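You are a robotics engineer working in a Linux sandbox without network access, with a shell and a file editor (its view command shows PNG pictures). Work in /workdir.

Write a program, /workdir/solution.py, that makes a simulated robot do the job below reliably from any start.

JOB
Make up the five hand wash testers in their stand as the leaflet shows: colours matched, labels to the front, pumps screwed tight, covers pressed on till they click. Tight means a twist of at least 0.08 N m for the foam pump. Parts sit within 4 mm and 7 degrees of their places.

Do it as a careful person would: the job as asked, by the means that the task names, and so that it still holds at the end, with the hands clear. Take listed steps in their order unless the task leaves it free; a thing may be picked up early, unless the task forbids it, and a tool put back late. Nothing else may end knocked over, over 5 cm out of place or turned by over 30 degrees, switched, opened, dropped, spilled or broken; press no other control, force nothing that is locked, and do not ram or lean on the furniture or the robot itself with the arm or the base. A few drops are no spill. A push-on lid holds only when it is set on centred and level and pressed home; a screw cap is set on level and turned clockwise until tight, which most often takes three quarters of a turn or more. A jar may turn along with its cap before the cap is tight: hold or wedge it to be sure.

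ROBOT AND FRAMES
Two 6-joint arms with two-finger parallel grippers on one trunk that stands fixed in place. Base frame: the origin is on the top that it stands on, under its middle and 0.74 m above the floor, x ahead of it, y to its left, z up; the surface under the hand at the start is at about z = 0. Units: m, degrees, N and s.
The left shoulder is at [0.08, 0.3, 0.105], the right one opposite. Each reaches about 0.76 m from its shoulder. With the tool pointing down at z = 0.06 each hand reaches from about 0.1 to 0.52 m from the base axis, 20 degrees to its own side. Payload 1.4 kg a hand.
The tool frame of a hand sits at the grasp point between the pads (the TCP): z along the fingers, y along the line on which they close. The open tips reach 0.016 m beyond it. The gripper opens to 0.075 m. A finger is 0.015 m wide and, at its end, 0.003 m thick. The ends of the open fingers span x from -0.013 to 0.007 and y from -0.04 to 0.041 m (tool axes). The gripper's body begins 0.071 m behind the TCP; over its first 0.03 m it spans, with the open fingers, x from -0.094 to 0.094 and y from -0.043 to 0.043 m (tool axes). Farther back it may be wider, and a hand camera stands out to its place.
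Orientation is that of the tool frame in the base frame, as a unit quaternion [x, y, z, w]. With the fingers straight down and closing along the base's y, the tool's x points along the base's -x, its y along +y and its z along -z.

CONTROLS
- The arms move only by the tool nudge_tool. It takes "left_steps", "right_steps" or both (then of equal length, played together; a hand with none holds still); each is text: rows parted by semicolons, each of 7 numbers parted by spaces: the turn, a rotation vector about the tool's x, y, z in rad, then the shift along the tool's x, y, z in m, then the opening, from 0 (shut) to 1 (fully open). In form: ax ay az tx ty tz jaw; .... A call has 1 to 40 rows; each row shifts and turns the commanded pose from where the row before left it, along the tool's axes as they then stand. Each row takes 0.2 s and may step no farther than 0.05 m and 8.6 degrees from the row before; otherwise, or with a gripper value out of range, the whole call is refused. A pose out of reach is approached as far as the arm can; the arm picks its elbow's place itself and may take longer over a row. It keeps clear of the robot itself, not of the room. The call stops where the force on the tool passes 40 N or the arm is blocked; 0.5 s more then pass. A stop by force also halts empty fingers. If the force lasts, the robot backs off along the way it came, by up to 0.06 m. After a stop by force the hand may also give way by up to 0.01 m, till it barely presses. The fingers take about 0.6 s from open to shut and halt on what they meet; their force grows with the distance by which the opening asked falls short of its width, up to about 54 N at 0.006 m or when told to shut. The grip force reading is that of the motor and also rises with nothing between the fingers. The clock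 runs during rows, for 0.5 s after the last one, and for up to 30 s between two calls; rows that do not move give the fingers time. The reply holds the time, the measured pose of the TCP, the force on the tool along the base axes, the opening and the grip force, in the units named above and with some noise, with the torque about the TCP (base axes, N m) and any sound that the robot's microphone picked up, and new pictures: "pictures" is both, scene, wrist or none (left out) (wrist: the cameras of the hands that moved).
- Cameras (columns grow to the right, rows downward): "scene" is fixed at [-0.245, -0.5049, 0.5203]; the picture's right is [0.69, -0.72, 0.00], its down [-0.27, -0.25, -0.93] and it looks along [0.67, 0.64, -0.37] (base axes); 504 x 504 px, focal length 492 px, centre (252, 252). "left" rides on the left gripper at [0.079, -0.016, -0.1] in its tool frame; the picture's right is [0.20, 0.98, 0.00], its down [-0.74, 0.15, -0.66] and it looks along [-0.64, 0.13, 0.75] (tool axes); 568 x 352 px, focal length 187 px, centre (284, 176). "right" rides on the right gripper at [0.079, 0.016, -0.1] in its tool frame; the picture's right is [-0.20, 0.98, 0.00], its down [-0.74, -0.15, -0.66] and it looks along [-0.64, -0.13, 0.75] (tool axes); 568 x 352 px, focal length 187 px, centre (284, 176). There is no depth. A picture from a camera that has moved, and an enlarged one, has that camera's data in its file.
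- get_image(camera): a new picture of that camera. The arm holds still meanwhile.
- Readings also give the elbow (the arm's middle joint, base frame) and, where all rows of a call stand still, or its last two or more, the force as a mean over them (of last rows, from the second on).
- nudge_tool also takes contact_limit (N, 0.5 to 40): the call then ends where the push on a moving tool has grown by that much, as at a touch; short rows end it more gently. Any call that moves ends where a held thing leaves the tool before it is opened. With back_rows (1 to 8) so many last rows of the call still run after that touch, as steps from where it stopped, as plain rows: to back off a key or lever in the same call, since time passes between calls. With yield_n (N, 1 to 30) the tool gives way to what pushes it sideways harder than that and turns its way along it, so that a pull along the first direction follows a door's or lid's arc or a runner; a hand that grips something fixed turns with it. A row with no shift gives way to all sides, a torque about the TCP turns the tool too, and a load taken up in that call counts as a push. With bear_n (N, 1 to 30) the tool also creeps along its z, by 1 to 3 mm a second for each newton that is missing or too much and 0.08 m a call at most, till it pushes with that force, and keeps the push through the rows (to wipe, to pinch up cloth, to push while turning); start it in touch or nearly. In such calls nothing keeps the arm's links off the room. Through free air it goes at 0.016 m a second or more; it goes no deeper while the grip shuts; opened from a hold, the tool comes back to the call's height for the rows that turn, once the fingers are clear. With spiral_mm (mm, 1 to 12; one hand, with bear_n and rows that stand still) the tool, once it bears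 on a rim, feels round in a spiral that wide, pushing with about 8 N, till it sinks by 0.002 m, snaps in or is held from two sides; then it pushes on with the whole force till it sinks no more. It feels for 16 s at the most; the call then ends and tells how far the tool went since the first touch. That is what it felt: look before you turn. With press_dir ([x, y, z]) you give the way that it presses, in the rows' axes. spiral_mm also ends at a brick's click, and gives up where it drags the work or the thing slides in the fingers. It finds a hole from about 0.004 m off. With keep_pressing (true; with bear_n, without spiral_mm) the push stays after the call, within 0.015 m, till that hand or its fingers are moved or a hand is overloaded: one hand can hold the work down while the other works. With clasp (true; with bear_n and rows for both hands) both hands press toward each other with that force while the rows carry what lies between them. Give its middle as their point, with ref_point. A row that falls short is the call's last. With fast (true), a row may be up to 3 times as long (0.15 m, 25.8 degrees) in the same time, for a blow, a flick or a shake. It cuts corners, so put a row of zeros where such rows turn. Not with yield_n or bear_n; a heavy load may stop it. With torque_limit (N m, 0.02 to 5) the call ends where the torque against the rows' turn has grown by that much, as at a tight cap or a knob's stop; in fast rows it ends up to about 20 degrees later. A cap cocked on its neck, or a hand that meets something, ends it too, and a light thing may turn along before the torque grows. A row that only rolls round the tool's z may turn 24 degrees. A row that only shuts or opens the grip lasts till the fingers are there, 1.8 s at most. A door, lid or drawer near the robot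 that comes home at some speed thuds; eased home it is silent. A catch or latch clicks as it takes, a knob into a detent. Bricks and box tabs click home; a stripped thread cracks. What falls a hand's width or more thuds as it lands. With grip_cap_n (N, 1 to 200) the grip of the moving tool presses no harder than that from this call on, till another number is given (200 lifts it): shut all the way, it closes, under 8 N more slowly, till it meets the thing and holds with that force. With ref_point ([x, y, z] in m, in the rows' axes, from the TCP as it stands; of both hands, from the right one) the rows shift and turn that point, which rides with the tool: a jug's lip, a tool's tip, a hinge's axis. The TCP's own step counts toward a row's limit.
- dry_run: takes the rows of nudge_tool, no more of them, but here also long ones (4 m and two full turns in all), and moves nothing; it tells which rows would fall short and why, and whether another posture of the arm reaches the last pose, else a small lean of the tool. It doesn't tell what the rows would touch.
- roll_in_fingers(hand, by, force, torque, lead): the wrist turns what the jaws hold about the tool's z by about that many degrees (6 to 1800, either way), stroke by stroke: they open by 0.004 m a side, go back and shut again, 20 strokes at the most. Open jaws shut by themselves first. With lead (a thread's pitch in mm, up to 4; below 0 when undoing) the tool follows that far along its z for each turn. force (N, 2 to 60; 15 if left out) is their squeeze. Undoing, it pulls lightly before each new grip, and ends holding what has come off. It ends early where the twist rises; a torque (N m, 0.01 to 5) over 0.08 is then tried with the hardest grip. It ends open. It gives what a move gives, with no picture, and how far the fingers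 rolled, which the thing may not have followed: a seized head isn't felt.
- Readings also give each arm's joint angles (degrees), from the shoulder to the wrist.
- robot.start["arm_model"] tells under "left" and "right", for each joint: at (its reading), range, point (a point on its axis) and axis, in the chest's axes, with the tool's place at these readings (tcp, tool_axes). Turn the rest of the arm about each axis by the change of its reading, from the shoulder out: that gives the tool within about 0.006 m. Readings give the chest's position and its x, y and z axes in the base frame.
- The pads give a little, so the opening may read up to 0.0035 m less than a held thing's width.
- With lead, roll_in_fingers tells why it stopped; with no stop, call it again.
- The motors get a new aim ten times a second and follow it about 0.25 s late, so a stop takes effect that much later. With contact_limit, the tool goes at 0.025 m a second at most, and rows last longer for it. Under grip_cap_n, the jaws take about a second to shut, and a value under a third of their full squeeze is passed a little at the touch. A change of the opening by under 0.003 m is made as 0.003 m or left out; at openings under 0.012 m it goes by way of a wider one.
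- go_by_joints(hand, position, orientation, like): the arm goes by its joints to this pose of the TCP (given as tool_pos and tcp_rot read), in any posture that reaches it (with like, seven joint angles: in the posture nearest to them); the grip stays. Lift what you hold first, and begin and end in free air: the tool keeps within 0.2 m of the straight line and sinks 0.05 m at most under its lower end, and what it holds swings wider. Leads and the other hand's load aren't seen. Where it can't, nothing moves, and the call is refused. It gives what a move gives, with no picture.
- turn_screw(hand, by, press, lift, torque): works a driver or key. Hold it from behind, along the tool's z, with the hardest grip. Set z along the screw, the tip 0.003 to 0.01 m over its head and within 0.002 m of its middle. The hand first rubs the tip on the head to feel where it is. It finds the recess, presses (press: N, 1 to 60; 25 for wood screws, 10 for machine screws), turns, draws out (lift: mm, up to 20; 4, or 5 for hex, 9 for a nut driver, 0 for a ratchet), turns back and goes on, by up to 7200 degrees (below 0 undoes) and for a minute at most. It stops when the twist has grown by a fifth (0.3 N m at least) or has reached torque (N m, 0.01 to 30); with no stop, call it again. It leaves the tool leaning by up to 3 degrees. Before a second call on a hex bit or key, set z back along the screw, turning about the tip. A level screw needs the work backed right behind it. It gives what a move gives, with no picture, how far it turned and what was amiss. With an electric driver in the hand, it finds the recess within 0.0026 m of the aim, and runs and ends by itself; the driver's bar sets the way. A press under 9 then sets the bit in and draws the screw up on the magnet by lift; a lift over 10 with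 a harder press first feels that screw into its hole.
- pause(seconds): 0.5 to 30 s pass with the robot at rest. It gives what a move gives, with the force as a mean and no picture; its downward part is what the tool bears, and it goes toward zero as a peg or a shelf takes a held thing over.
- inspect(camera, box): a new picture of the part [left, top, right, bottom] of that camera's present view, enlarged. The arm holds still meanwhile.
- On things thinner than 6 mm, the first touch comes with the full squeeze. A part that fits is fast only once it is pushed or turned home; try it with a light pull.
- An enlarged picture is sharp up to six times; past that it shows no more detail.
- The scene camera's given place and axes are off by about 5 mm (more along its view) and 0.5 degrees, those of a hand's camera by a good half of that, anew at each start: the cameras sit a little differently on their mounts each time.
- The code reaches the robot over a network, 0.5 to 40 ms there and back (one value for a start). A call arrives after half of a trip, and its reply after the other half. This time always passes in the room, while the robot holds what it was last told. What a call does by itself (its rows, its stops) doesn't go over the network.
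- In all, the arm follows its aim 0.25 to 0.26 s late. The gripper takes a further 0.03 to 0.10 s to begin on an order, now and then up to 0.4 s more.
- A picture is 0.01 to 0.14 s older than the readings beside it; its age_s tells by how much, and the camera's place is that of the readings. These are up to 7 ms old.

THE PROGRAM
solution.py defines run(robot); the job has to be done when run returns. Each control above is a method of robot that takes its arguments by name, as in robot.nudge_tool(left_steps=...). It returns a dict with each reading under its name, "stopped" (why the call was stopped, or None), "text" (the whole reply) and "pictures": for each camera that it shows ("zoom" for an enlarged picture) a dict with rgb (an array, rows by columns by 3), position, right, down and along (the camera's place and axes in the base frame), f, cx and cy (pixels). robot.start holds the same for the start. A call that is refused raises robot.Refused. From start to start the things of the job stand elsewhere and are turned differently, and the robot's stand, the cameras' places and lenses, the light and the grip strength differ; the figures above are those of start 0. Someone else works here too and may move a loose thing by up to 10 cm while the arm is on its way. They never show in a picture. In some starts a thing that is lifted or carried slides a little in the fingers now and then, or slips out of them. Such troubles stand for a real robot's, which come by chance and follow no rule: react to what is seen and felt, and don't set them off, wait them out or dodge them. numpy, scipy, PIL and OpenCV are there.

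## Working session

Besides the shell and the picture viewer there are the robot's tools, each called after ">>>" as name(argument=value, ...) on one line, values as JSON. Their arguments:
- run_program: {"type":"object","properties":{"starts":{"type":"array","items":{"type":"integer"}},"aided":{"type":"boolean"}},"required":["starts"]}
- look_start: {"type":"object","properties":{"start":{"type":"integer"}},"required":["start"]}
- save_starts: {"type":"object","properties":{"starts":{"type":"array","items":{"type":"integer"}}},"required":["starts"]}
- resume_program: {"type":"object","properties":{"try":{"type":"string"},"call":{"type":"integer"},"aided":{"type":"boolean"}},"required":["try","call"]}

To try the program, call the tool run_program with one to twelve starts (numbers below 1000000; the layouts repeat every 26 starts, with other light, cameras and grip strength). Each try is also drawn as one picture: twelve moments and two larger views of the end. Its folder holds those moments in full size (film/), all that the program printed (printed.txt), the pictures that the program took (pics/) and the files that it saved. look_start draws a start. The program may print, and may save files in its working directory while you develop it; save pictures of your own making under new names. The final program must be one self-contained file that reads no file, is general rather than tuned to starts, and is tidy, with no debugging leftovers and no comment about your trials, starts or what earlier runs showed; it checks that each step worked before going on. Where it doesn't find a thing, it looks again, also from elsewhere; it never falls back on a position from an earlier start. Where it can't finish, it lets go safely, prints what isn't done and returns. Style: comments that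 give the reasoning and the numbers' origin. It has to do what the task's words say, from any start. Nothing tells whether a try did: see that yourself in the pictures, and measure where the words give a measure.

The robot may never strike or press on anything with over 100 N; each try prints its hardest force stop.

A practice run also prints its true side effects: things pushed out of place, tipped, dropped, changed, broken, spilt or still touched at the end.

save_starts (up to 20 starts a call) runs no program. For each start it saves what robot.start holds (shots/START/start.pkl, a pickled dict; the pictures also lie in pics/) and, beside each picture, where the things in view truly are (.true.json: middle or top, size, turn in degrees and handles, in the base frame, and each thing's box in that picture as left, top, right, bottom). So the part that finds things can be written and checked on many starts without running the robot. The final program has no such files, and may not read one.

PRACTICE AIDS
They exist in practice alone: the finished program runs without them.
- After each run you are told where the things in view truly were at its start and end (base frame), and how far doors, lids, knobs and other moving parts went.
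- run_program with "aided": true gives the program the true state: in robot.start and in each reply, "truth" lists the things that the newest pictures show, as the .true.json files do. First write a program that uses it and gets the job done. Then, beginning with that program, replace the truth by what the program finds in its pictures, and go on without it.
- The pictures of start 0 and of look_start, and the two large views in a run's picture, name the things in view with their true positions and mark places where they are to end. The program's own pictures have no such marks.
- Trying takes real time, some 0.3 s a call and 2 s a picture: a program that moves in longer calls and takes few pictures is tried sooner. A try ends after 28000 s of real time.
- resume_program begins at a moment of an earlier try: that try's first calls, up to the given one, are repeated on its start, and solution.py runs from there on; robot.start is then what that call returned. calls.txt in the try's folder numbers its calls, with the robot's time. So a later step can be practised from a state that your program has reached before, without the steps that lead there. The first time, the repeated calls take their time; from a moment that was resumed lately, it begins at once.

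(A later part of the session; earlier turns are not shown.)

```bash
cd /workdir && cat src/40_chain.py src/50_belief.py src/60_arm.py
```

```text
# ---------------------------------------------------------------- kinematics

REAL_JOINTS = [0, 1, 3, 4, 5, 6]    # the third of the seven readings is a dummy


def turns(axis, angles):
    """Rotation matrices about one axis for an array of angles."""
    K = np.cross(np.eye(3), axis)
    a = np.asarray(angles)[..., None, None]
    return np.eye(3) + np.sin(a) * K + (1 - np.cos(a)) * (K @ K)


def spin(R, v):
    return (R @ np.asarray(v)[..., None])[..., 0]


def angle_about(axis, a, b):
    """The turn about axis that brings a in line with b."""
    return np.arctan2(np.cross(a, b) @ axis, (a * b).sum(-1) - (a @ axis) * (b @ axis))


class Chain:
    """One arm's geometry as the robot describes it. All methods take whole arrays of poses."""

    def __init__(self, model, chest):
        self.at = np.radians(model["at"])[REAL_JOINTS]
        self.low, self.high = np.radians(model["range"])[REAL_JOINTS].T
        self.points = np.array(model["point"])[REAL_JOINTS] + chest
        self.axes = np.array([unit(a) for a in np.array(model["axis"])[REAL_JOINTS]])
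        self.home = pose(np.add(model["tcp"], chest), rot(rotvec(np.array(model["tool_axes"]).T)))
        # The last two axes cross in the plane of the arm, which allows a solution in closed form.
        self.wrist = self.points[5] + self.axes[5] * ((self.points[4] - self.points[5]) @ self.axes[5])
        # A straight elbow and a wrist turned square to the arm lose a freedom: keep well short of both.
        straight = self.at[2] - angle_about(self.axes[1], *np.diff(self.points[1:4], axis=0))
        self.low[2] = straight + 15 * DEG
        self.low[4] += 12 * DEG
        self.high[4] -= 12 * DEG

    def links(self, q):
        """How each link has moved from where the model shows it."""
        T = np.zeros(q.shape + (4, 4))
        for i in range(6):
            R = turns(self.axes[i], q[..., i] - self.at[i])
            T[..., i, :3, :3], T[..., i, :3, 3], T[..., i, 3, 3] = R, self.points[i] - R @ self.points[i], 1
            if i:
                T[..., i, :, :] = T[..., i - 1, :, :] @ T[..., i, :, :]
        return T

    def forward(self, q):
        return self.links(q)[..., 5, :, :] @ self.home

    def screws(self, q, about=np.zeros(3)):
        """Shift of the point `about` and turn of the hand for a unit turn of each joint (6 by 6)."""
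        T = self.links(q)
        axes = spin(T[:, :3, :3], self.axes)
        points = spin(T[:, :3, :3], self.points) + T[:, :3, 3]
        return np.vstack([np.cross(axes, about - points).T, axes.T])

    def solve(self, T):
        """Joint angles, elbow up, for tool poses; not a number where a pose is too far off."""
        (p1, p2, p3, p4, _, _), (a1, a2, _, _, a5, a6) = self.points, self.axes
        D = T @ inverse(self.home)
        wrist = D[..., :3, :3] @ self.wrist + D[..., :3, 3]
        t1 = angle_about(a1, self.wrist - p1, wrist - p1)
        back = turns(a1, -t1)
        R = back @ D[..., :3, :3]
        side, across = a2 @ a6, a2 @ np.cross(a5, a6)
        t5 = (np.arcsin(np.clip((R @ a6) @ a2, -1, 1)) - math.asin(side)) * np.sign(across)
        R5 = turns(a5, t5)
        pitch = angle_about(a2, R5 @ a6, R @ a6)
        t6 = angle_about(a6, a2 @ R, a2 @ R5)
        reach = spin(back, wrist - p1) + p1 - turns(a2, pitch) @ (self.wrist - p4) - p2
        upper, fore = p3 - p2, p4 - p3
        bend = ((reach ** 2).sum(-1) - upper @ upper - fore @ fore) / (2 * size(upper) * size(fore))
        t3 = np.arccos(np.where(np.abs(bend) < 1, bend, np.nan)) - angle_about(a2, upper, fore)
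        t2 = angle_about(a2, upper + turns(a2, t3) @ fore, reach)
        return self.at + np.stack([t1, t2, t3, wrap(pitch - t2 - t3), t5, t6], -1)

    def room(self, q):
        """How far the tightest joint is from its end; below 0 where there is no solution."""
        return np.nan_to_num(np.minimum(q - self.low, self.high - q).min(-1), nan=-1.0)
# ---------------------------------------------------------------- what is believed

class Thing:
    """Something with a place. It rides on its parent: a hand, the stand, a bottle or nothing."""

    def __init__(self, shape, state=None, parent=None, colour=None, name=None):
        self.shape, self.state, self.parent, self.colour, self.name = shape, state, parent, colour, name
        self.slot, self.found = None, False

    @property
    def frame(self):
        return self.state if self.parent is None else self.parent.frame @ self.state

    def adjust(self, state, step):
        self.state = twisted(state, step)

    def motion(self, n):
        """How it moves (shift at the base origin, turn) with each of the filter's n numbers."""
        M = np.zeros((6, n)) if self.parent is None else self.parent.motion(n)
        if self.slot is not None:
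            M[:, self.slot] = own_axes(self.frame)
        return M


class Part(Thing):
    """A bottle, pump or cover, which is to end at `seat` in the frame of `base`.

    `facing` sums up the signs that a bottle's label is on its -y face.
    """

    def __init__(self, kind, colour, base):
        super().__init__(kind.shape, np.eye(4), colour=colour, name=f"{colour} {kind.name}")
        self.kind, self.base, self.facing = kind, base, 0.0
        self.seat = pose((POCKET_X[colour] * (kind is BOTTLES), 0, kind.seat))
        self.origin, self.fast, self.given_up = None, False, False
        self.moves, self.fastenings, self.pushes = 0, 0, []

    @property
    def goal(self):
        return self.base.frame @ self.seat

    @property
    def placed(self):
        """Whether it is on its base, a bottle with its label to the front."""
        return self.found and self.parent is self.base and (self.kind.round or self.state[0, 0] > 0.9)

    @property
    def upright(self):
        return lean_of(self.frame) < 25 * DEG


class Belief:
    """One Kalman filter over all that is known only roughly: cameras, joints and things.

    The readings are degrees off and the pockets leave under a millimetre, so every picture is used to
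    correct the arm that took it as well as the things that it shows.
    """

    def __init__(self):
        self.P, self.members = np.zeros((0, 0)), []

    def admit(self, member, sigmas):
        member.slot = slice(len(self.P), len(self.P) + len(sigmas))
        self.P = block_diag(self.P, np.diag(np.square(sigmas)))
        self.members.append(member)
        return member

    def put(self, thing, frame, parent=None):
        """Starts a thing afresh at a place; doubt() then says how well that is known."""
        thing.parent, thing.state = parent, frame if parent is None else inverse(parent.frame) @ frame
        self.P[thing.slot, :] = self.P[:, thing.slot] = 0

    def attach(self, thing, parent):
        """Lets a thing ride on another parent from now on, and keeps all that is known of its place."""
        n, frame = len(self.P), thing.frame
        F = np.eye(n)
        F[thing.slot] = np.linalg.solve(own_axes(frame), thing.motion(n) - (parent.motion(n) if parent else 0))
        self.P = F @ self.P @ F.T
        thing.parent, thing.state = parent, inverse(parent.frame) @ frame if parent else frame

    def doubt(self, thing, shift_mm, turn_deg, axes=None):
        """Adds doubt along and about the axes of the frame `axes`; by default upright ones at its middle."""
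        T = thing.frame
        axes = pose(place(T, thing.shape.middle)) if axes is None else axes
        sigmas = np.r_[np.multiply(shift_mm, MM), np.multiply(turn_deg, DEG)]
        M = np.linalg.solve(own_axes(T), own_axes(axes)) * sigmas
        self.P[thing.slot, thing.slot] += M @ M.T

    def save(self):
        return self.P.copy(), [(m, m.state, getattr(m, "parent", None)) for m in self.members]

    def restore(self, saved):
        self.P = saved[0].copy()
        for member, state, parent in saved[1]:
            member.parent = parent
            member.adjust(state, np.zeros(member.slot.stop - member.slot.start))

    def fit(self, pictures, things, blockers, start=None):
        """Moves the belief until the things' outlines lie on the pictures' edges.

        `start` is a first guess at the correction. Returns for each thing how many outline points
        should show, and at how many of them an edge was found.
        """
        n, before = len(self.P), [m.state for m in self.members]
        total, first_reach, dropped, P = np.zeros(n) if start is None else start, {}, set(), self.P
        for narrowing in (1, 0.45, 0.2, 0) if start is None else (0.45, 0.3, 0.2, 0):
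            for member, state in zip(self.members, before):
                member.adjust(state, total[member.slot])
            groups = []
            for picture in pictures:
                lens = picture.follow_camera(n)
                for thing in things:
                    group = Edges(picture, thing, blockers, thing.motion(n) - lens)
                    if len(group.pull):
                        key = (picture, thing)
                        group.search(max(3, round(narrowing * first_reach.setdefault(key, group.spread(self.P)))))
                        group.used = key not in dropped
                        groups.append(group)
            step = np.zeros(n)
            for patience in (3, 1.5, 1, 1):
                A, b = np.zeros((n, n)), np.zeros(n)
                for group in groups:
                    if group.used:
                        weighted = group.pull.T * group.weights(step, patience)
                        A += group.motion.T @ (weighted @ group.pull) @ group.motion
                        b += group.motion.T @ (weighted @ group.offset)
                P = np.linalg.solve(np.eye(n) + self.P @ A, self.P)
                step = P @ (b + A @ total) - total
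            total = total + step
            # What still finds few edges is elsewhere or hidden, and must not pull at the rest.
            if narrowing < 0.3:
                dropped = {(g.picture, g.thing) for g in groups if g.matched(step).mean() < 0.3}
        for member, state in zip(self.members, before):
            member.adjust(state, total[member.slot])
        self.P = (P + P.T) / 2
        for picture in pictures:
            picture.follow_camera(n)
        support = {thing: np.zeros(2) for thing in things}
        for group in groups:
            support[group.thing] += len(group.pull), group.matched(step).sum()
        return support


class Edges:
    """One thing's outline in one picture, and the edges found near it."""

    def __init__(self, picture, thing, blockers, motion):
        self.picture, self.thing, self.motion = picture, thing, motion
        self.pieces = outline(picture, thing, blockers + picture.screens)
        points = np.vstack([np.zeros((0, 3))] + [piece[1] for piece in self.pieces])
        normals = np.vstack([np.zeros((0, 2))] + [piece[2] for piece in self.pieces])
        pixels, depth = picture.project(points)
        along = np.c_[normals * picture.f, -((pixels - picture.centre) * normals).sum(1)] / depth[:, None]
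        along = along @ picture.frame[:3, :3].T
        self.pull = np.c_[along, np.cross(points, along)]
        # Edges are found to 0.35 px and the shapes are good to 0.2 mm.
        self.noise = np.hypot(0.35, (0.2 * MM + picture.unsure) * picture.f / depth)

    def spread(self, P):
        """How far from the outline (px) its edges may lie, by what is not yet known."""
        variance = ((self.pull @ (self.motion @ P @ self.motion.T)) * self.pull).sum(1)
        return min(2.5 * math.sqrt(np.percentile(variance + self.noise ** 2, 75)) + 2, 40)

    def search(self, reach):
        found = [self.picture.find_edges(self.picture.project(points)[0], normals, look, reach)
                 for look, points, normals in self.pieces]
        self.reach = reach
        self.offset, clear = (np.concatenate(column) for column in zip(*found))
        self.clear = clear > 0.35

    def misfit(self, step):
        return np.abs(self.offset - self.pull @ (self.motion @ step))

    def weights(self, step, patience):
        scale = patience * np.maximum(1.5 * self.noise, self.reach / 6)
        # Neighbouring points err alike, so a whole outline counts as some 25 measurements.
        return self.clear / (1 + (self.misfit(step) / scale) ** 2) ** 2 / self.noise ** 2 * min(1, 25 / len(self.noise))

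    def matched(self, step):
        return self.clear & (self.misfit(step) < 2.5 * self.noise)
# ---------------------------------------------------------------- an arm

# Measured on the arms, shoulder to wrist: the joints' springs (N m / rad), how far friction leaves each
# short of its aim, and the play between its motor, which is read, and its link.
STIFFNESS = np.array([80.0, 80.0, 80.0, 10.0, 10.0, 10.0])
DEADBAND = np.array([0.4, 0.68, 0.62, 0.66, 0.55, 0.5]) * DEG
PLAY = np.array([0.15, 0.05, 0.04, 0.04, 0.12, 0.09]) * DEG
# How far the readings are off for good, and how far that wanders with the posture.
OFFSET = np.array([0.8, 0.8, 0.8, 3.5, 3.5, 3.5]) * DEG
SLACK = np.array([0.1, 0.1, 0.1, 0.18, 0.18, 0.18]) * DEG
ROW_SHIFT, ROW_TURN = 0.033, 7.2 * DEG    # a row may take 0.05 m and 8.6 degrees; the rest is for the lead


class Stopped(Trouble):
    """The robot ended a move early."""


class Arm:
    """One arm. The poses it is given and tells are true ones, as far as the filter knows them.

    Its state in the filter: six joint offsets, six slacks that fade as it moves, and a shift.
    """

    def __init__(self, robot, side, belief, lens_frame):
        self.robot, self.side, self.belief = robot, side, belief
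        self.chain = Chain(robot.start["arm_model"][side], np.array(robot.start["chest position"]))
        self.state, self.q, self.play = np.zeros(15), self.chain.at.copy(), np.zeros(6)
        self.sag = np.zeros(6)
        self.opening, self.held, self.hold_width, self.sounds = FULL_OPENING, None, 0.0, ""
        belief.admit(self, np.r_[OFFSET, SLACK, [3 * MM] * 3])
        self.fingers = [Thing(finger_shape(s), parent=self) for s in (1, -1)]
        self.limbs = [self.limb(k) for k in (1, 2, 3)]
        self.read(robot.start)
        self.aim, self.aim_known = self.q, False
        self.lens = belief.admit(Thing(LENS, inverse(self.frame) @ lens_frame, self), [2.5 * MM] * 3 + [0.3 * DEG] * 3)
        self.body = self.fingers + self.limbs + [self.lens, Thing(HAND, np.eye(4), self)]

    def limb(self, k):
        """The link after joint k as a rod, 45 mm in radius."""
        a, b = self.chain.points[k:k + 2]
        limb = Thing(Shape([turned(None, (-40, 45), (size(b - a) / MM + 40, 45))]))
        across = np.cross(UP, unit(b - a))
        limb.link, limb.home = k, pose(a, rot(unit(across) * math.acos(unit(b - a)[2])))
        return limb

    # ---- where it is

    def adjust(self, state, step):
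        self.state = state + step
        self.offsets = self.state[:6] + self.state[6:12]
        self.angles = self.q + self.offsets - PLAY * self.play
        # Whatever the offsets, the hand starts within millimetres of where it is read.
        at_start = self.chain.forward(self.chain.at + self.state[:6])[:3, 3]
        self.shift = self.state[12:] + self.chain.home[:3, 3] - at_start
        self.frame, self.rates = shifted(self.chain.forward(self.angles), self.shift), None

    def motion(self, n):
        if self.rates is None:
            screws = self.chain.screws(self.angles, -self.shift)
            at_start = self.chain.screws(self.chain.at + self.state[:6], self.chain.home[:3, 3])
            self.rates = np.hstack([screws - np.eye(6, 3) @ at_start[:3], screws, np.eye(6, 3)])
        M = np.zeros((6, n))
        M[:, self.slot] = self.rates
        return M

    def read(self, reply):
        self.reply = reply
        # The angles come rounded to 0.1 degrees; the pose, good to 0.1 mm, sharpens them.
        q = np.radians(self.reading("joint angles"))[REAL_JOINTS]
        told = pose(self.reading("tool_pos"), from_quaternion(self.reading("tcp_rot")))
        weight = 1 / np.array([0.1 * MM] * 3 + [0.06 * DEG] * 3)
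        J = self.chain.screws(q, told[:3, 3]) * weight[:, None]
        q += np.linalg.solve(J.T @ J + np.eye(6) / (0.04 * DEG) ** 2, J.T @ (weight * gap(self.chain.forward(q), told)))
        turn, self.q = q - self.q, q
        self.play = np.clip(self.play + turn / (0.25 * DEG), -1, 1)
        keep = 0.98 * np.exp(-np.abs(turn).sum() / (40 * DEG) - np.minimum(np.abs(turn) / (3 * DEG), 0.1))
        slack, P = np.arange(6, 12) + self.slot.start, self.belief.P
        P[slack, :] *= keep[:, None]
        P[:, slack] *= keep
        P[slack, slack] += SLACK ** 2 * (1 - keep ** 2)
        P[slack - 6, slack - 6] += (SLACK / 4) ** 2 * (1 - keep ** 2)
        self.adjust(self.state * np.r_[np.ones(6), keep, np.ones(3)], 0)
        self.width = self.reading("width")
        for finger, side in zip(self.fingers, (1, -1)):
            finger.state = pose((0, side * self.width / 2, 0))
        links = self.chain.links(self.angles)
        for limb in self.limbs:
            limb.state = shifted(links[limb.link] @ limb.home, self.shift)

    def reading(self, name):
        return self.reply[f"{self.side}_{name}"]

    def solve(self, T):
        """The readings at which the hand truly has these poses."""
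        return self.chain.solve(shifted(T, -self.shift)) - self.offsets

    def forward(self, q):
        return shifted(self.chain.forward(q + self.offsets), self.shift)

    def balls(self, q, opening):
        """Balls that fill hand and forearm, for an array of readings and openings: (poses, balls, 4)."""
        hand = hand_balls(np.broadcast_to(opening, len(q)))
        hand[:, -1, :3] += self.lens.state[:3, 3]
        links = shifted(self.chain.links(q + self.offsets), self.shift)
        p = self.chain.points
        arm = [carried(links[:, k], np.r_[point, 0.045][None])
               for k, point in ((2, p[2]), (2, (p[2] + p[3]) / 2), (2, p[3]), (3, p[4]))]
        return np.concatenate([carried(links[:, 5] @ self.chain.home, hand)] + arm, 1)

    # ---- how it moves

    def steps(self, start, end):
        """Joint aims that lead from start to end, each within one row's reach of the last."""
        step = gap(*self.chain.forward(np.array([start, end])))
        if size(step[:3]) < 0.048 and size(step[3:]) < 8.4 * DEG:
            return [end]
        return self.steps(start, (start + end) / 2) + self.steps((start + end) / 2, end)

    def send(self, aims, **options):
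        """Plays one row for each set of joint aims, or several where one would be too long."""
        path = [self.aim]
        for aim in aims:
            path += self.steps(path[-1], aim)
        for first in range(0, len(path) - 1, 40):
            stretch = np.array(path[first:first + 41])
            poses = self.chain.forward(stretch)
            rows = "; ".join(" ".join(f"{v:.6f}" for v in (*rotvec(D[:3, :3]), *D[:3, 3], self.opening / FULL_OPENING))
                             for D in np.linalg.inv(poses[:-1]) @ poses[1:])
            self.read(self.robot.nudge_tool(**{f"{self.side}_steps": rows}, pictures="none", **options))
            self.aim, stopped = stretch[-1], self.reply["stopped"]
            self.sounds += "".join(line for line in self.reply["text"].splitlines() if line.startswith("heard"))
            if stopped:
                self.aim, self.aim_known = self.q, False
                raise Stopped(f"the {self.side} arm stopped: {stopped}")
            if self.held and self.empty:
                raise Trouble(f"the {self.held.name} has slipped out")

    @property
    def empty(self):
        """Whether the fingers are far nearer together than what they last took is wide."""
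        return self.width < 0.4 * self.hold_width

    def learn_aim(self):
        """Rows count from the last aim, which is not told. A move by joints to where it is sets it."""
        if not self.aim_known:
            here, T = self.q, self.chain.forward(self.q)
            try:
                self.read(self.robot.go_by_joints(hand=self.side, position=T[:3, 3].tolist(),
                                                  orientation=to_quaternion(T[:3, :3]).tolist()))
                self.aim, self.aim_known = here, True
            except self.robot.Refused:
                self.aim = here

    def rows(self, path, pace):
        """A path through joint readings, cut into rows of even speed."""
        fine = np.vstack([np.linspace(a, b, 8, endpoint=False) for a, b in zip(path, path[1:])] + [path[-1]])
        poses = self.chain.forward(fine)
        shift = np.linalg.norm(np.diff(poses[:, :3, 3], axis=0), axis=1) / ROW_SHIFT
        turn = np.linalg.norm(np.diff(poses[:, :3, :3], axis=0), axis=(1, 2)) / math.sqrt(2) / ROW_TURN
        run = np.r_[0, np.cumsum(np.maximum(shift, turn))] / pace
        marks = np.linspace(0, run[-1], math.ceil(run[-1] + 1e-6) + 1)
        return np.array([np.interp(marks, run, joint) for joint in fine.T]).T

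    def follow(self, path, pace=1.0, free=True, **options):
        """Runs along joint readings, each aim leading by the joint's deadband, and rests without strain.

        What the joints then miss by in free air is partly the arm's weight, and is allowed for next time.
        """
        if self.chain.room(np.array(path)).min() < min(self.chain.room(self.q), 0) - 1 * DEG:
            raise Trouble(f"a pose is out of the {self.side} arm's reach")
        self.learn_aim()
        rows = self.rows(np.vstack([self.q, path]), pace)
        aims = rows[1:] + np.clip(np.diff(rows, axis=0) / (0.1 * DEG), -1, 1) * DEADBAND
        aims = np.vstack([aims, aims[-1], aims[-1], rows[-1]]) + self.sag
        self.send(np.clip(aims, self.chain.low, self.chain.high), **options)
        if np.abs(rows[-1] - self.q).max() > 8 * DEG:
            self.aim, self.aim_known = self.q, False
            raise Stopped(f"the {self.side} arm fell short")
        if free:
            ran = np.abs(rows[-1] - rows[max(len(rows) - 4, 0)]) > 0.3 * DEG
            self.sag = np.clip(self.sag + 0.3 * ran * (rows[-1] - self.q), -1.5 * DEG, 1.5 * DEG)

    def line(self, goal, pace=1.0, free=True):
        """Goes straight to a pose."""
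        step = gap(self.frame, goal)
        shares = np.linspace(0, 1, 2 + int(size(step[:3]) / (10 * MM) + size(step[3:]) / (4 * DEG)))[1:]
        path = self.solve(np.array([moved(self.frame, step * share) for share in shares]))
        # A motor has to cross its play before the link follows.
        way = np.clip((path[-1] + self.offsets - self.angles) / (0.1 * DEG), -1, 1)
        self.follow(path + PLAY * np.where(np.abs(way) == 1, way, self.play), pace, free)

    def eased(self, T, room=3 * DEG):
        """The readings for a pose, leant outward as little as the wrist's range demands; None if that fails."""
        outward = unit((T[:3, 3] - self.chain.points[0]) * (1, 1, 0))
        q = self.solve(np.array([moved(T, np.r_[0, 0, 0, np.cross(outward, UP) * a * DEG]) for a in range(0, 61, 2)]))
        q[:, 5] = np.clip(q[:, 5], self.chain.low[5] + room, self.chain.high[5] - room)
        good = self.chain.room(q) > 0.99 * room
        return q[good.argmax()] if good.any() else None

    def retreat(self, step, pace=0.5):
        """Shifts the hand out of a tight spot, as far and as straight as the arm allows."""
        path = [self.eased(shifted(self.frame, step * share), 0.5 * DEG) for share in np.linspace(0, 1, 7)[1:]]
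        self.follow([self.q] + [q for q in path if q is not None], pace, free=False)

    def back_off(self, distance):
        self.retreat(-distance * self.frame[:3, 2])

    def settle(self, goal, tolerance, point=(0, 0, 0)):
        """Corrects until a point (tool frame) is within the tolerance of where the goal puts it."""
        for _ in range(5):
            miss = size(place(goal, point) - place(self.frame, point)) + 0.02 * size(gap(self.frame, goal)[3:])
            if miss < tolerance:
                break
            self.line(goal)

    def jaws(self, opening, force=None):
        """Opens or shuts at rest; the fingers need about a second."""
        self.opening = opening
        self.send(np.tile(self.aim, (5, 1)), **({"grip_cap_n": force} if force else {}))
```

```bash
cd /workdir && cat src/70_search.py src/75_world.py
```

```text
# ---------------------------------------------------------------- finding things

CELL = 6 * MM
GRID = np.stack(np.meshgrid(np.arange(0.02, 0.74, CELL), np.arange(-0.5, 0.62, CELL), [0.0]), -1)
TOP = GRID.reshape(-1, 3)    # spots all over the work top
COMPASS = ring(0, 1000, n=3)[:, :2]


def paint_of(thing):
    return thing.colour or "wood"


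def look_up(image, pixels):
    """The image's values at the pixels; not a number outside it."""
    x, y = np.round(pixels).astype(int).T
    inside = (x >= 0) & (y >= 0) & (x < image.shape[1]) & (y < image.shape[0])
    return np.where(inside, image[y * inside, x * inside], np.nan).T


def unexplained(picture, look, known):
    """Where the picture shows a paint that none of the known things accounts for."""
    share = picture.share(look).copy()
    for thing in known:
        if paint_of(thing) == look:
            for solid in thing.shape.solids:
                pixels, depth = picture.project(place(thing.frame, solid.coarse))
                if depth.min() > 0.015:
                    hull = cv2.convexHull(np.round(pixels).astype(np.int32))
                    cv2.fillConvexPoly(share, hull, 0)
                    cv2.polylines(share, [hull], True, 0, 3)
    return share


def outline_score(picture, share, shape, frames, tolerance):
    """For each frame: along how much of the painted outline there is paint just inside and none outside."""
    corners = np.vstack([s.coarse for s in shape.solids if s.look in ("own", "wood")])
    corners = corners[ConvexHull(corners).vertices]
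    pixels, depth = picture.project(corners @ frames[:, :3, :3].transpose(0, 2, 1) + frames[:, None, :3, 3])
    ends = np.take_along_axis(pixels, (pixels @ COMPASS.T).argmax(1)[..., None], 1)
    sides = np.roll(ends, -1, 1) - ends
    length = np.linalg.norm(sides, axis=2) + 1e-6
    out = sides[..., ::-1] * (1, -1) / length[..., None]
    out *= np.maximum(tolerance * picture.f / np.maximum(depth.mean(1), 0.03), 2)[:, None, None]
    score = 0
    for part in (1 / 6, 1 / 2, 5 / 6):
        middle = np.clip(ends + part * sides, -1e4, 1e4)
        score = score + np.nan_to_num(look_up(share, middle - out) * (1 - look_up(share, middle + out))) / 3
    return (score * length).sum(1) / length.sum(1) * (depth.min(1) > 0.015)


def guesses(thing, postures, pictures, known, spots, count=3):
    """The likeliest places for a thing, over one of the spots and in one of the postures (frames over the origin)."""
    shares = [unexplained(picture, paint_of(thing), known) for picture in pictures]
    painted = next(s for s in thing.shape.solids if s.look in ("own", "wood"))
    heart = spots + place(postures[0], painted.centre)[2] * UP
    votes = 0
    for picture, share in zip(pictures, shares):
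        pixels, depth = picture.project(heart)
        # Closing the gaps keeps labels and holes from outvoting the paint round them.
        filled = cv2.morphologyEx(cv2.blur(share, (3, 3)), cv2.MORPH_CLOSE, np.ones((15, 15)))
        votes = votes + np.nan_to_num(look_up(filled, np.clip(pixels, -1e4, 1e4))) * (depth > 0.015)
    cells = np.argsort(-votes)[:min(1500, 16000 // len(postures))]
    cells = spots[cells[votes[cells] > 0.5]]
    if not len(cells):
        return []
    centred = shifted(postures, -(postures @ np.r_[painted.centre, 1])[:, :3] * (1, 1, 0))
    frames = shifted(np.broadcast_to(centred, (len(cells),) + centred.shape), cells[:, None]).reshape(-1, 4, 4)
    score = sum(outline_score(p, share, thing.shape, frames, 5 * MM) ** 2 for p, share in zip(pictures, shares))
    best = []
    while len(best) < count and score.max() > 0.1:
        best.append(frames[score.argmax()])
        cosines = (frames[:, :3, :3] * best[-1][:3, :3]).sum(1)
        alike = (np.abs(cosines[:, 0]) > 0.85) & (cosines[:, 2] > 0.85)
        score[alike & (np.linalg.norm(frames[:, :3, 3] - best[-1][:3, 3], axis=1) < 0.02)] = 0
    return best


def along_tube(frame, pictures):
    """A lying pump's frame, turned about its collar until its tube runs along a thin line in the pictures.

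    Its head may be propped up by the nozzle or by something under it, so all flatter slants are tried.
    """
    rest, collar = PUMPS.rests[1], place(frame, PUMPS.grip)
    swings, slants = (grid.ravel() * DEG for grid in np.meshgrid(np.arange(-24, 25, 2), np.arange(0, -17, -2)))
    axes = turns(UP, math.atan2(frame[1, 2], frame[0, 2]) + swings) @ turns((0, 1, 0), slants) @ rest[:3, :3]
    collar[2] = place(rest, PUMPS.grip)[2]
    tube = collar + axes[:, None, :, 2] * (np.arange(3, 40, 4) * MM - PUMPS.grip[2])[:, None]
    score = 0.05 * (slants - np.abs(swings))
    for picture in pictures:
        pixels, depth = picture.project(tube)
        run = pixels[:, :1] - pixels[:, -1:]
        aside = run[..., ::-1] * (1, -1) / (np.linalg.norm(run, axis=2, keepdims=True) + 1e-6)
        aside = aside * np.maximum(4.5 * MM * picture.f / np.maximum(depth, 0.03), 2.5)[..., None]
        left, middle, right = (np.log(picture.sample(pixels + k * aside).mean(2) + 6) for k in (-1, 0, 1))
        lighter = np.clip(middle - np.maximum(left, right), 0, 0.2)
        score = score + (lighter * picture.shows(pixels, depth)).mean(1)
    return pose(collar, axes[score.argmax()]) @ pose(-PUMPS.grip)


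def pocket_row(picture):
    """The likeliest place for the stand: five dark holes in a row, each with wood all round it."""
    light = np.log(picture.rgb.mean(2) + 6)

    def around(image, radius):
        """The image's mean on a circle about each spot, level with the stand's top."""
        pixels, depth = picture.project(TOP + ring(STAND_TOP / MM, radius, n=3)[:, None])
        return look_up(image, np.clip(pixels, -1e4, 1e4)).mean(0) * (depth.min(0) > 0.015)

    # A circle of 31 mm runs between a pocket's corners (29 mm) and the stand's sides (35 mm).
    holes = around(picture.share("wood"), 31) * np.clip(around(light, 31) - around(light, 8), 0, 0.6)
    holes = np.nan_to_num(holes).reshape(GRID.shape[:2])
    # Widened peaks still line up when the camera is some degrees off.
    holes = holes + cv2.dilate(holes, np.ones((3, 3)))
    best = (-1, None)
    for yaw in np.arange(0, 180, 3) * DEG:
        cells = np.outer(list(POCKET_X.values()), (math.sin(yaw), math.cos(yaw))) / CELL
        score = sum(np.roll(holes, cell, (0, 1)) for cell in np.round(cells).astype(int))
        best = max(best, (score.max(), standing(*TOP[score.argmax()], yaw)), key=FIRST)
    return best[1]


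def coarse_correction(belief, picture, things):
    """A first guess for a camera that may be degrees off: the best of many draws from the belief."""
    n = len(belief.P)
    values, vectors = np.linalg.eigh(belief.P)
    draws = np.random.default_rng(0).normal(size=(4000, n)) * np.sqrt(np.maximum(values, 0)) @ vectors.T
    lens, score = picture.follow_camera(n), 0
    for thing in things:
        twists = draws @ (thing.motion(n) - lens).T
        frames = np.tile(thing.frame, (len(draws), 1, 1))
        frames[:, :3] += np.cross(twists[:, 3:, None], thing.frame[None, :3], axis=1)
        frames[:, :3, 3] += twists[:, :3]
        score = score + outline_score(picture, picture.share(paint_of(thing)), thing.shape, frames, 8 * MM) * thing.shape.radius
    return draws[np.argmax(score)]
# ---------------------------------------------------------------- the work top as seen

TURN_ABOUT = standing(0, 0, 0, math.pi)


def patch(xs, y, zs):
    return np.array([(x, y, z) for x in xs for z in zs]) * MM


class World:
    """The robot, the things of the job, and all looking at them."""

    def __init__(self, robot):
        self.robot, self.belief = robot, Belief()
        first = robot.start["pictures"]
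        self.balance = {name: grey_balance(data["rgb"]) for name, data in first.items()}
        self.whole = {name: Picture(data, None, 1) for name, data in first.items()}
        lenses = {name: picture.frame for name, picture in self.whole.items()}
        self.camera = self.belief.admit(Thing(None, lenses["scene"]), [5 * MM, 5 * MM, 8 * MM] + [0.5 * DEG] * 3)
        self.arms = [Arm(robot, side, self.belief, lenses[side]) for side in ("left", "right")]
        self.stand, self.rack = Thing(STAND, np.eye(4), name="stand"), Thing(RACK, np.eye(4), name="rack")
        self.stand.facing = 0.0
        self.bottles = [Part(BOTTLES, colour, self.stand) for colour in COLOURS]
        self.pumps = [Part(PUMPS, bottle.colour, bottle) for bottle in self.bottles]
        self.covers = [Part(COVERS, pump.colour, pump) for pump in self.pumps]
        self.parts, self.spots = self.bottles + self.covers + self.pumps, TOP
        self.things = [self.belief.admit(thing, np.zeros(6)) for thing in [self.stand, self.rack] + self.parts]

    def known(self, but=None):
        return [thing for thing in self.things if thing.found and thing is not but]

    def lay(self, thing, frame, shift_mm, turn_deg):
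        """Takes a thing to rest by itself at about this place. Only a pump can rest at various slants."""
        self.belief.put(thing, frame)
        self.belief.doubt(thing, (shift_mm, shift_mm, 0.2), (0.15, 0.15, turn_deg))
        if thing.shape is PUMP:
            slant = (1, 1, 0) if thing.upright else (0, 2.5, 0)
            self.belief.doubt(thing, (0.5, 0.5, 0.5), slant, thing.frame @ pose(thing.kind.grip))
        thing.found = True

    def stack(self, part, height):
        """Takes a part to stand on its base, about this high over its seat. A loose pump can lean 10 degrees."""
        self.belief.put(part, shifted(part.goal, UP * height), part.base)
        lean = 5 if part.kind is PUMPS else 2
        self.belief.doubt(part, (0.6, 0.6, 3), (lean, lean, 0) if part.kind.round else (0.7, 0.7, 1.5))
        part.found = True

    def lose(self, part):
        self.belief.attach(part, None)
        part.found = part.fast = False

    def allow_for_touches(self, wanted=None):
        """Any touch can shift the stand a little, and the part that a hand is after."""
        self.belief.doubt(self.stand, (0.4, 0.4, 0.01), (0.01, 0.01, 0.15))
        if wanted and wanted.parent is None:
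            self.belief.doubt(wanted, (1, 1, 0.02), (0.02, 0.02, 1.5))

    # ---- pictures

    def shoot(self, arm=None, focus=None):
        """A picture from a hand or from the scene camera; with a focus, enlarged to just hold these points."""
        name, camera = (arm.side, arm.lens) if arm else ("scene", self.camera)
        if focus is None:
            data = self.robot.get_image(camera=name)["pictures"][name]
        else:
            whole = self.whole[name]
            whole.frame = camera.frame
            pixels = np.clip(whole.project(focus)[0], 0, whole.extent)
            half = whole.extent / 2 * np.clip(1.15 * (np.ptp(pixels, axis=0) / whole.extent).max(), 1 / 6, 0.9)
            middle = np.clip((pixels.max(0) + pixels.min(0)) / 2, half, whole.extent - half)
            box = np.round(np.r_[middle - half, middle + half]).astype(int).tolist()
            data = self.robot.inspect(camera=name, box=box)["pictures"]["zoom"]
        return self.develop(data, name, camera)

    def develop(self, data, name, camera):
        picture = Picture(data, camera, self.balance[name])
        picture.frame, picture.replies = camera.frame, [arm.reply for arm in self.arms]
        picture.screens = [thing for arm in self.arms for thing in arm.body if thing is not camera]
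        return picture

    def recall(self, picture):
        """Sets the arms, in the belief, as they stood for an earlier picture."""
        for arm, reply in zip(self.arms, picture.replies):
            if reply is not arm.reply:
                arm.read(reply)
        picture.frame = picture.camera.frame

    def fit(self, *pictures):
        """Corrects the belief by pictures of one moment and tells how well each thing's outline was met.

        If little fits, the first one's camera may be far off and is searched for; if that fails too,
        the pictures are not used.
        """
        things, saved = self.known(), self.belief.save()
        for search in (False, True):
            start = coarse_correction(self.belief, pictures[0], things) if search else None
            support = self.belief.fit(pictures, things, things, start)
            if share_met(sum(support.values(), np.zeros(2))) > 0.3:
                for picture in pictures:
                    self.read_faces(picture)
                return support
            self.belief.restore(saved)
        for picture in pictures:
            picture.frame = picture.camera.frame
        return {thing: counts * (1, 0) for thing, counts in support.items()}

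    def read_faces(self, picture):
        """Weighs up which side has the stand's tags and which side of each bottle has its label."""
        for thing in [self.stand] + self.bottles:
            if thing.found:
                for sign, frame in ((1, thing.frame), (-1, thing.frame @ TURN_ABOUT)):
                    thing.facing += sign * self.front_sign(picture, thing, frame)
                if thing.facing < 0:
                    self.turn_about(thing)

    def paint_at(self, picture, points, look, but):
        """The paint's share at those of the points that are in view."""
        pixels, depth = picture.project(points)
        free = picture.shows(pixels, depth) & ~hidden(picture.frame[:3, 3], points, self.known(but) + picture.screens)
        return look_up(picture.share(look), pixels[free])

    def front_sign(self, picture, thing, frame):
        """Above 0 if the -y face, with the thing at frame, looks like a front; below 0 if it looks plain."""
        to_eye = picture.frame[:3, 3] - place(frame, thing.shape.middle + (0, thing.shape.low[1], 0))
        if unit(to_eye) @ frame[:3, 1] > -0.2:
            return 0.0

        def seen(points, look):
            return self.paint_at(picture, place(frame, points), look, but=thing)

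        if thing is self.stand:
            tags = [patch(x / MM + np.arange(-20, 21, 8), -34.8, (11, 23)) for x in POCKET_X.values()]
            painted = sum(seen(tag, colour).sum() for tag, colour in zip(tags, COLOURS))
            return (painted - seen(np.vstack(tags), "wood").sum()) / 30
        # Paint above and below the label shows that nothing unknown hides the face.
        border, label = (seen(patch(range(-14, 15, 7), -15.7, zs), thing.colour) for zs in ((22, 68), (36, 44, 52, 60)))
        return (1 - 2 * label).sum() / 20 if len(border) >= 3 and border.mean() > 0.6 else 0.0

    def turn_about(self, thing):
        """Swaps a thing's front and back in the belief; its outline, and what rides on it, stay put."""
        for rider in self.things:
            if rider.parent is thing:
                rider.state = TURN_ABOUT @ rider.state
        thing.state, thing.facing = thing.state @ TURN_ABOUT, -thing.facing
        signs = np.array([-1, -1, 1, -1, -1, 1])
        self.belief.P[thing.slot, :] *= signs[:, None]
        self.belief.P[:, thing.slot] *= signs

    # ---- searching

    def try_places(self, thing, frames, pictures, shift_mm=5, turn_deg=8):
        """Fits the thing from each of the frames. Returns the best share of its outline met, and where."""
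        saved, was_found, best = self.belief.save(), thing.found, (0.0, None)
        for frame in frames:
            self.lay(thing, frame, shift_mm, turn_deg)
            share = share_met(self.belief.fit(pictures, [thing], self.known())[thing])
            if thing.shape is PUMP and not thing.upright:
                self.lay(thing, along_tube(thing.frame, pictures), 2, 2)
                share = share_met(self.belief.fit(pictures, [thing], self.known())[thing])
            best = max(best, (share, thing.frame), key=FIRST)
            self.belief.restore(saved)
        thing.found = was_found
        return best

    def best_place(self, part, pictures, every_way=True, within=1.0):
        """Searches the top for a part, up to a distance from its last place and the proper way up first."""
        spots = self.spots[np.linalg.norm(self.spots - place(part.frame, part.kind.grip) * (1, 1, 0), axis=1) < within]
        best = (0.0, None)
        for k, rest in enumerate(part.kind.rests):
            if k == 0 or (every_way and best[0] < 0.7):
                postures = yaws(rest, 15) if k else rest[None] if part.kind.round else yaws(rest, 20, 180)
                frames = guesses(part, postures, pictures, self.known(but=part), spots)
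                best = max(best, self.try_places(part, frames, pictures), key=FIRST)
        return best

    def find(self, part, pictures, least, every_way=True):
        """Takes the best place for a part, if at least that share of its outline is met there."""
        share, frame = self.best_place(part, pictures, every_way)
        if share > least:
            self.lay(part, frame, 2.5, 4)
            part.facing = 0.0

    def vacant(self, part, picture):
        """Whether the picture has a clear view of the part's place, and none of its paint is there."""
        body = next(s for s in part.shape.solids if s.look == "own")
        points = place(part.frame, body.centre + 0.7 * (body.coarse - body.centre))
        paint = self.paint_at(picture, points, part.colour, but=part)
        return len(paint) > 0.7 * len(points) and paint.mean() < 0.15

    def relocate(self, part, frame):
        """Takes a part to be elsewhere. Unless that is all but the same place, its front has to be found anew."""
        if not part.kind.round and frame[:3, 0] @ part.frame[:3, 0] < 0:
            frame = frame @ TURN_ABOUT
        change = gap(part.frame, frame)
        part.facing *= size(change[:3]) < 10 * MM and size(change[3:]) < 30 * DEG
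        self.lay(part, frame, 3, 5)

    def follow_up(self, picture, support, wanted):
        """Looks anew for loose parts that are not where they were; more readily for the wanted one."""
        for part in self.parts:
            if part.found and part.parent is None:
                share = share_met(support[part], 5)
                gone = share < 0.3 and support[part][0] > 8 and self.vacant(part, picture)
                if gone or (part is wanted and share < 0.55):
                    still = [picture.still()]
                    # Someone may have moved it by 10 cm.
                    better, frame = max(self.try_places(part, [part.frame], still, 5, 10),
                                        self.best_place(part, still, within=0.13), key=FIRST)
                    if better > max(0.45, share + 0.1):
                        self.relocate(part, frame)
                        self.belief.fit([picture], [part], self.known())
                    elif gone or (share < 0.25 and support[part][0] > 10):
                        part.found = False

    def find_stand(self, pictures):
        """Finds the stand in the picture that shows it best. That may be from a camera still degrees off."""
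        saved, best = self.belief.save(), (0.0, None, None)
        for picture in pictures:
            self.recall(picture)
            before = self.belief.save()
            self.lay(self.stand, pocket_row(picture), 15, 5)
            counts = self.belief.fit([picture], [self.stand], self.known())[self.stand]
            best = max(best, (share_met(counts, 100), self.belief.save(), picture), key=FIRST)
            self.belief.restore(before)
        self.stand.found, self.stand.facing = best[0] > 0.4, 0.0
        if self.stand.found:
            self.recall(best[2])
        self.belief.restore(best[1] if self.stand.found else saved)

    def count_pockets(self, pictures):
        """A stand that is taken to be one pocket farther along also fits fairly well: tries both ways."""
        here = self.stand.frame
        frames = [here @ pose((k * POCKET_PITCH, 0, 0)) for k in (0, -1, 1)]
        frame = self.try_places(self.stand, frames, pictures, 2, 0.5)[1]
        if size(gap(here, frame)[:3]) > POCKET_PITCH / 2:
            self.lay(self.stand, frame, 3, 1)
            self.stand.facing = 0.0

    def find_rack(self, pictures):
        """The rack lies along the pumps that hang in it; any of its five holes may be empty."""
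        spots = np.array([p.frame[:3, 3] for p in self.pumps if p.found and p.upright and p.parent is None])
        if len(spots) >= 2:
            spots *= (1, 1, 0)
            along = np.linalg.svd(spots - spots.mean(0))[2][0]
            centres = [spots[0] + along * k * RACK_PITCH for k in range(-2, 3)]
            frames = [standing(*c, math.atan2(along[1], along[0])) for c in centres
                      if np.abs((spots - c) @ along).max() < 2.5 * RACK_PITCH]
            share, frame = self.try_places(self.rack, frames, pictures, 3, 1.5)
            if share > 0.25:
                self.lay(self.rack, frame, 2, 1)


def share_met(counts, discount=15):
    """The share of an outline that was met by edges; a short outline counts for less."""
    return counts[1] / (counts[0] + discount)
```

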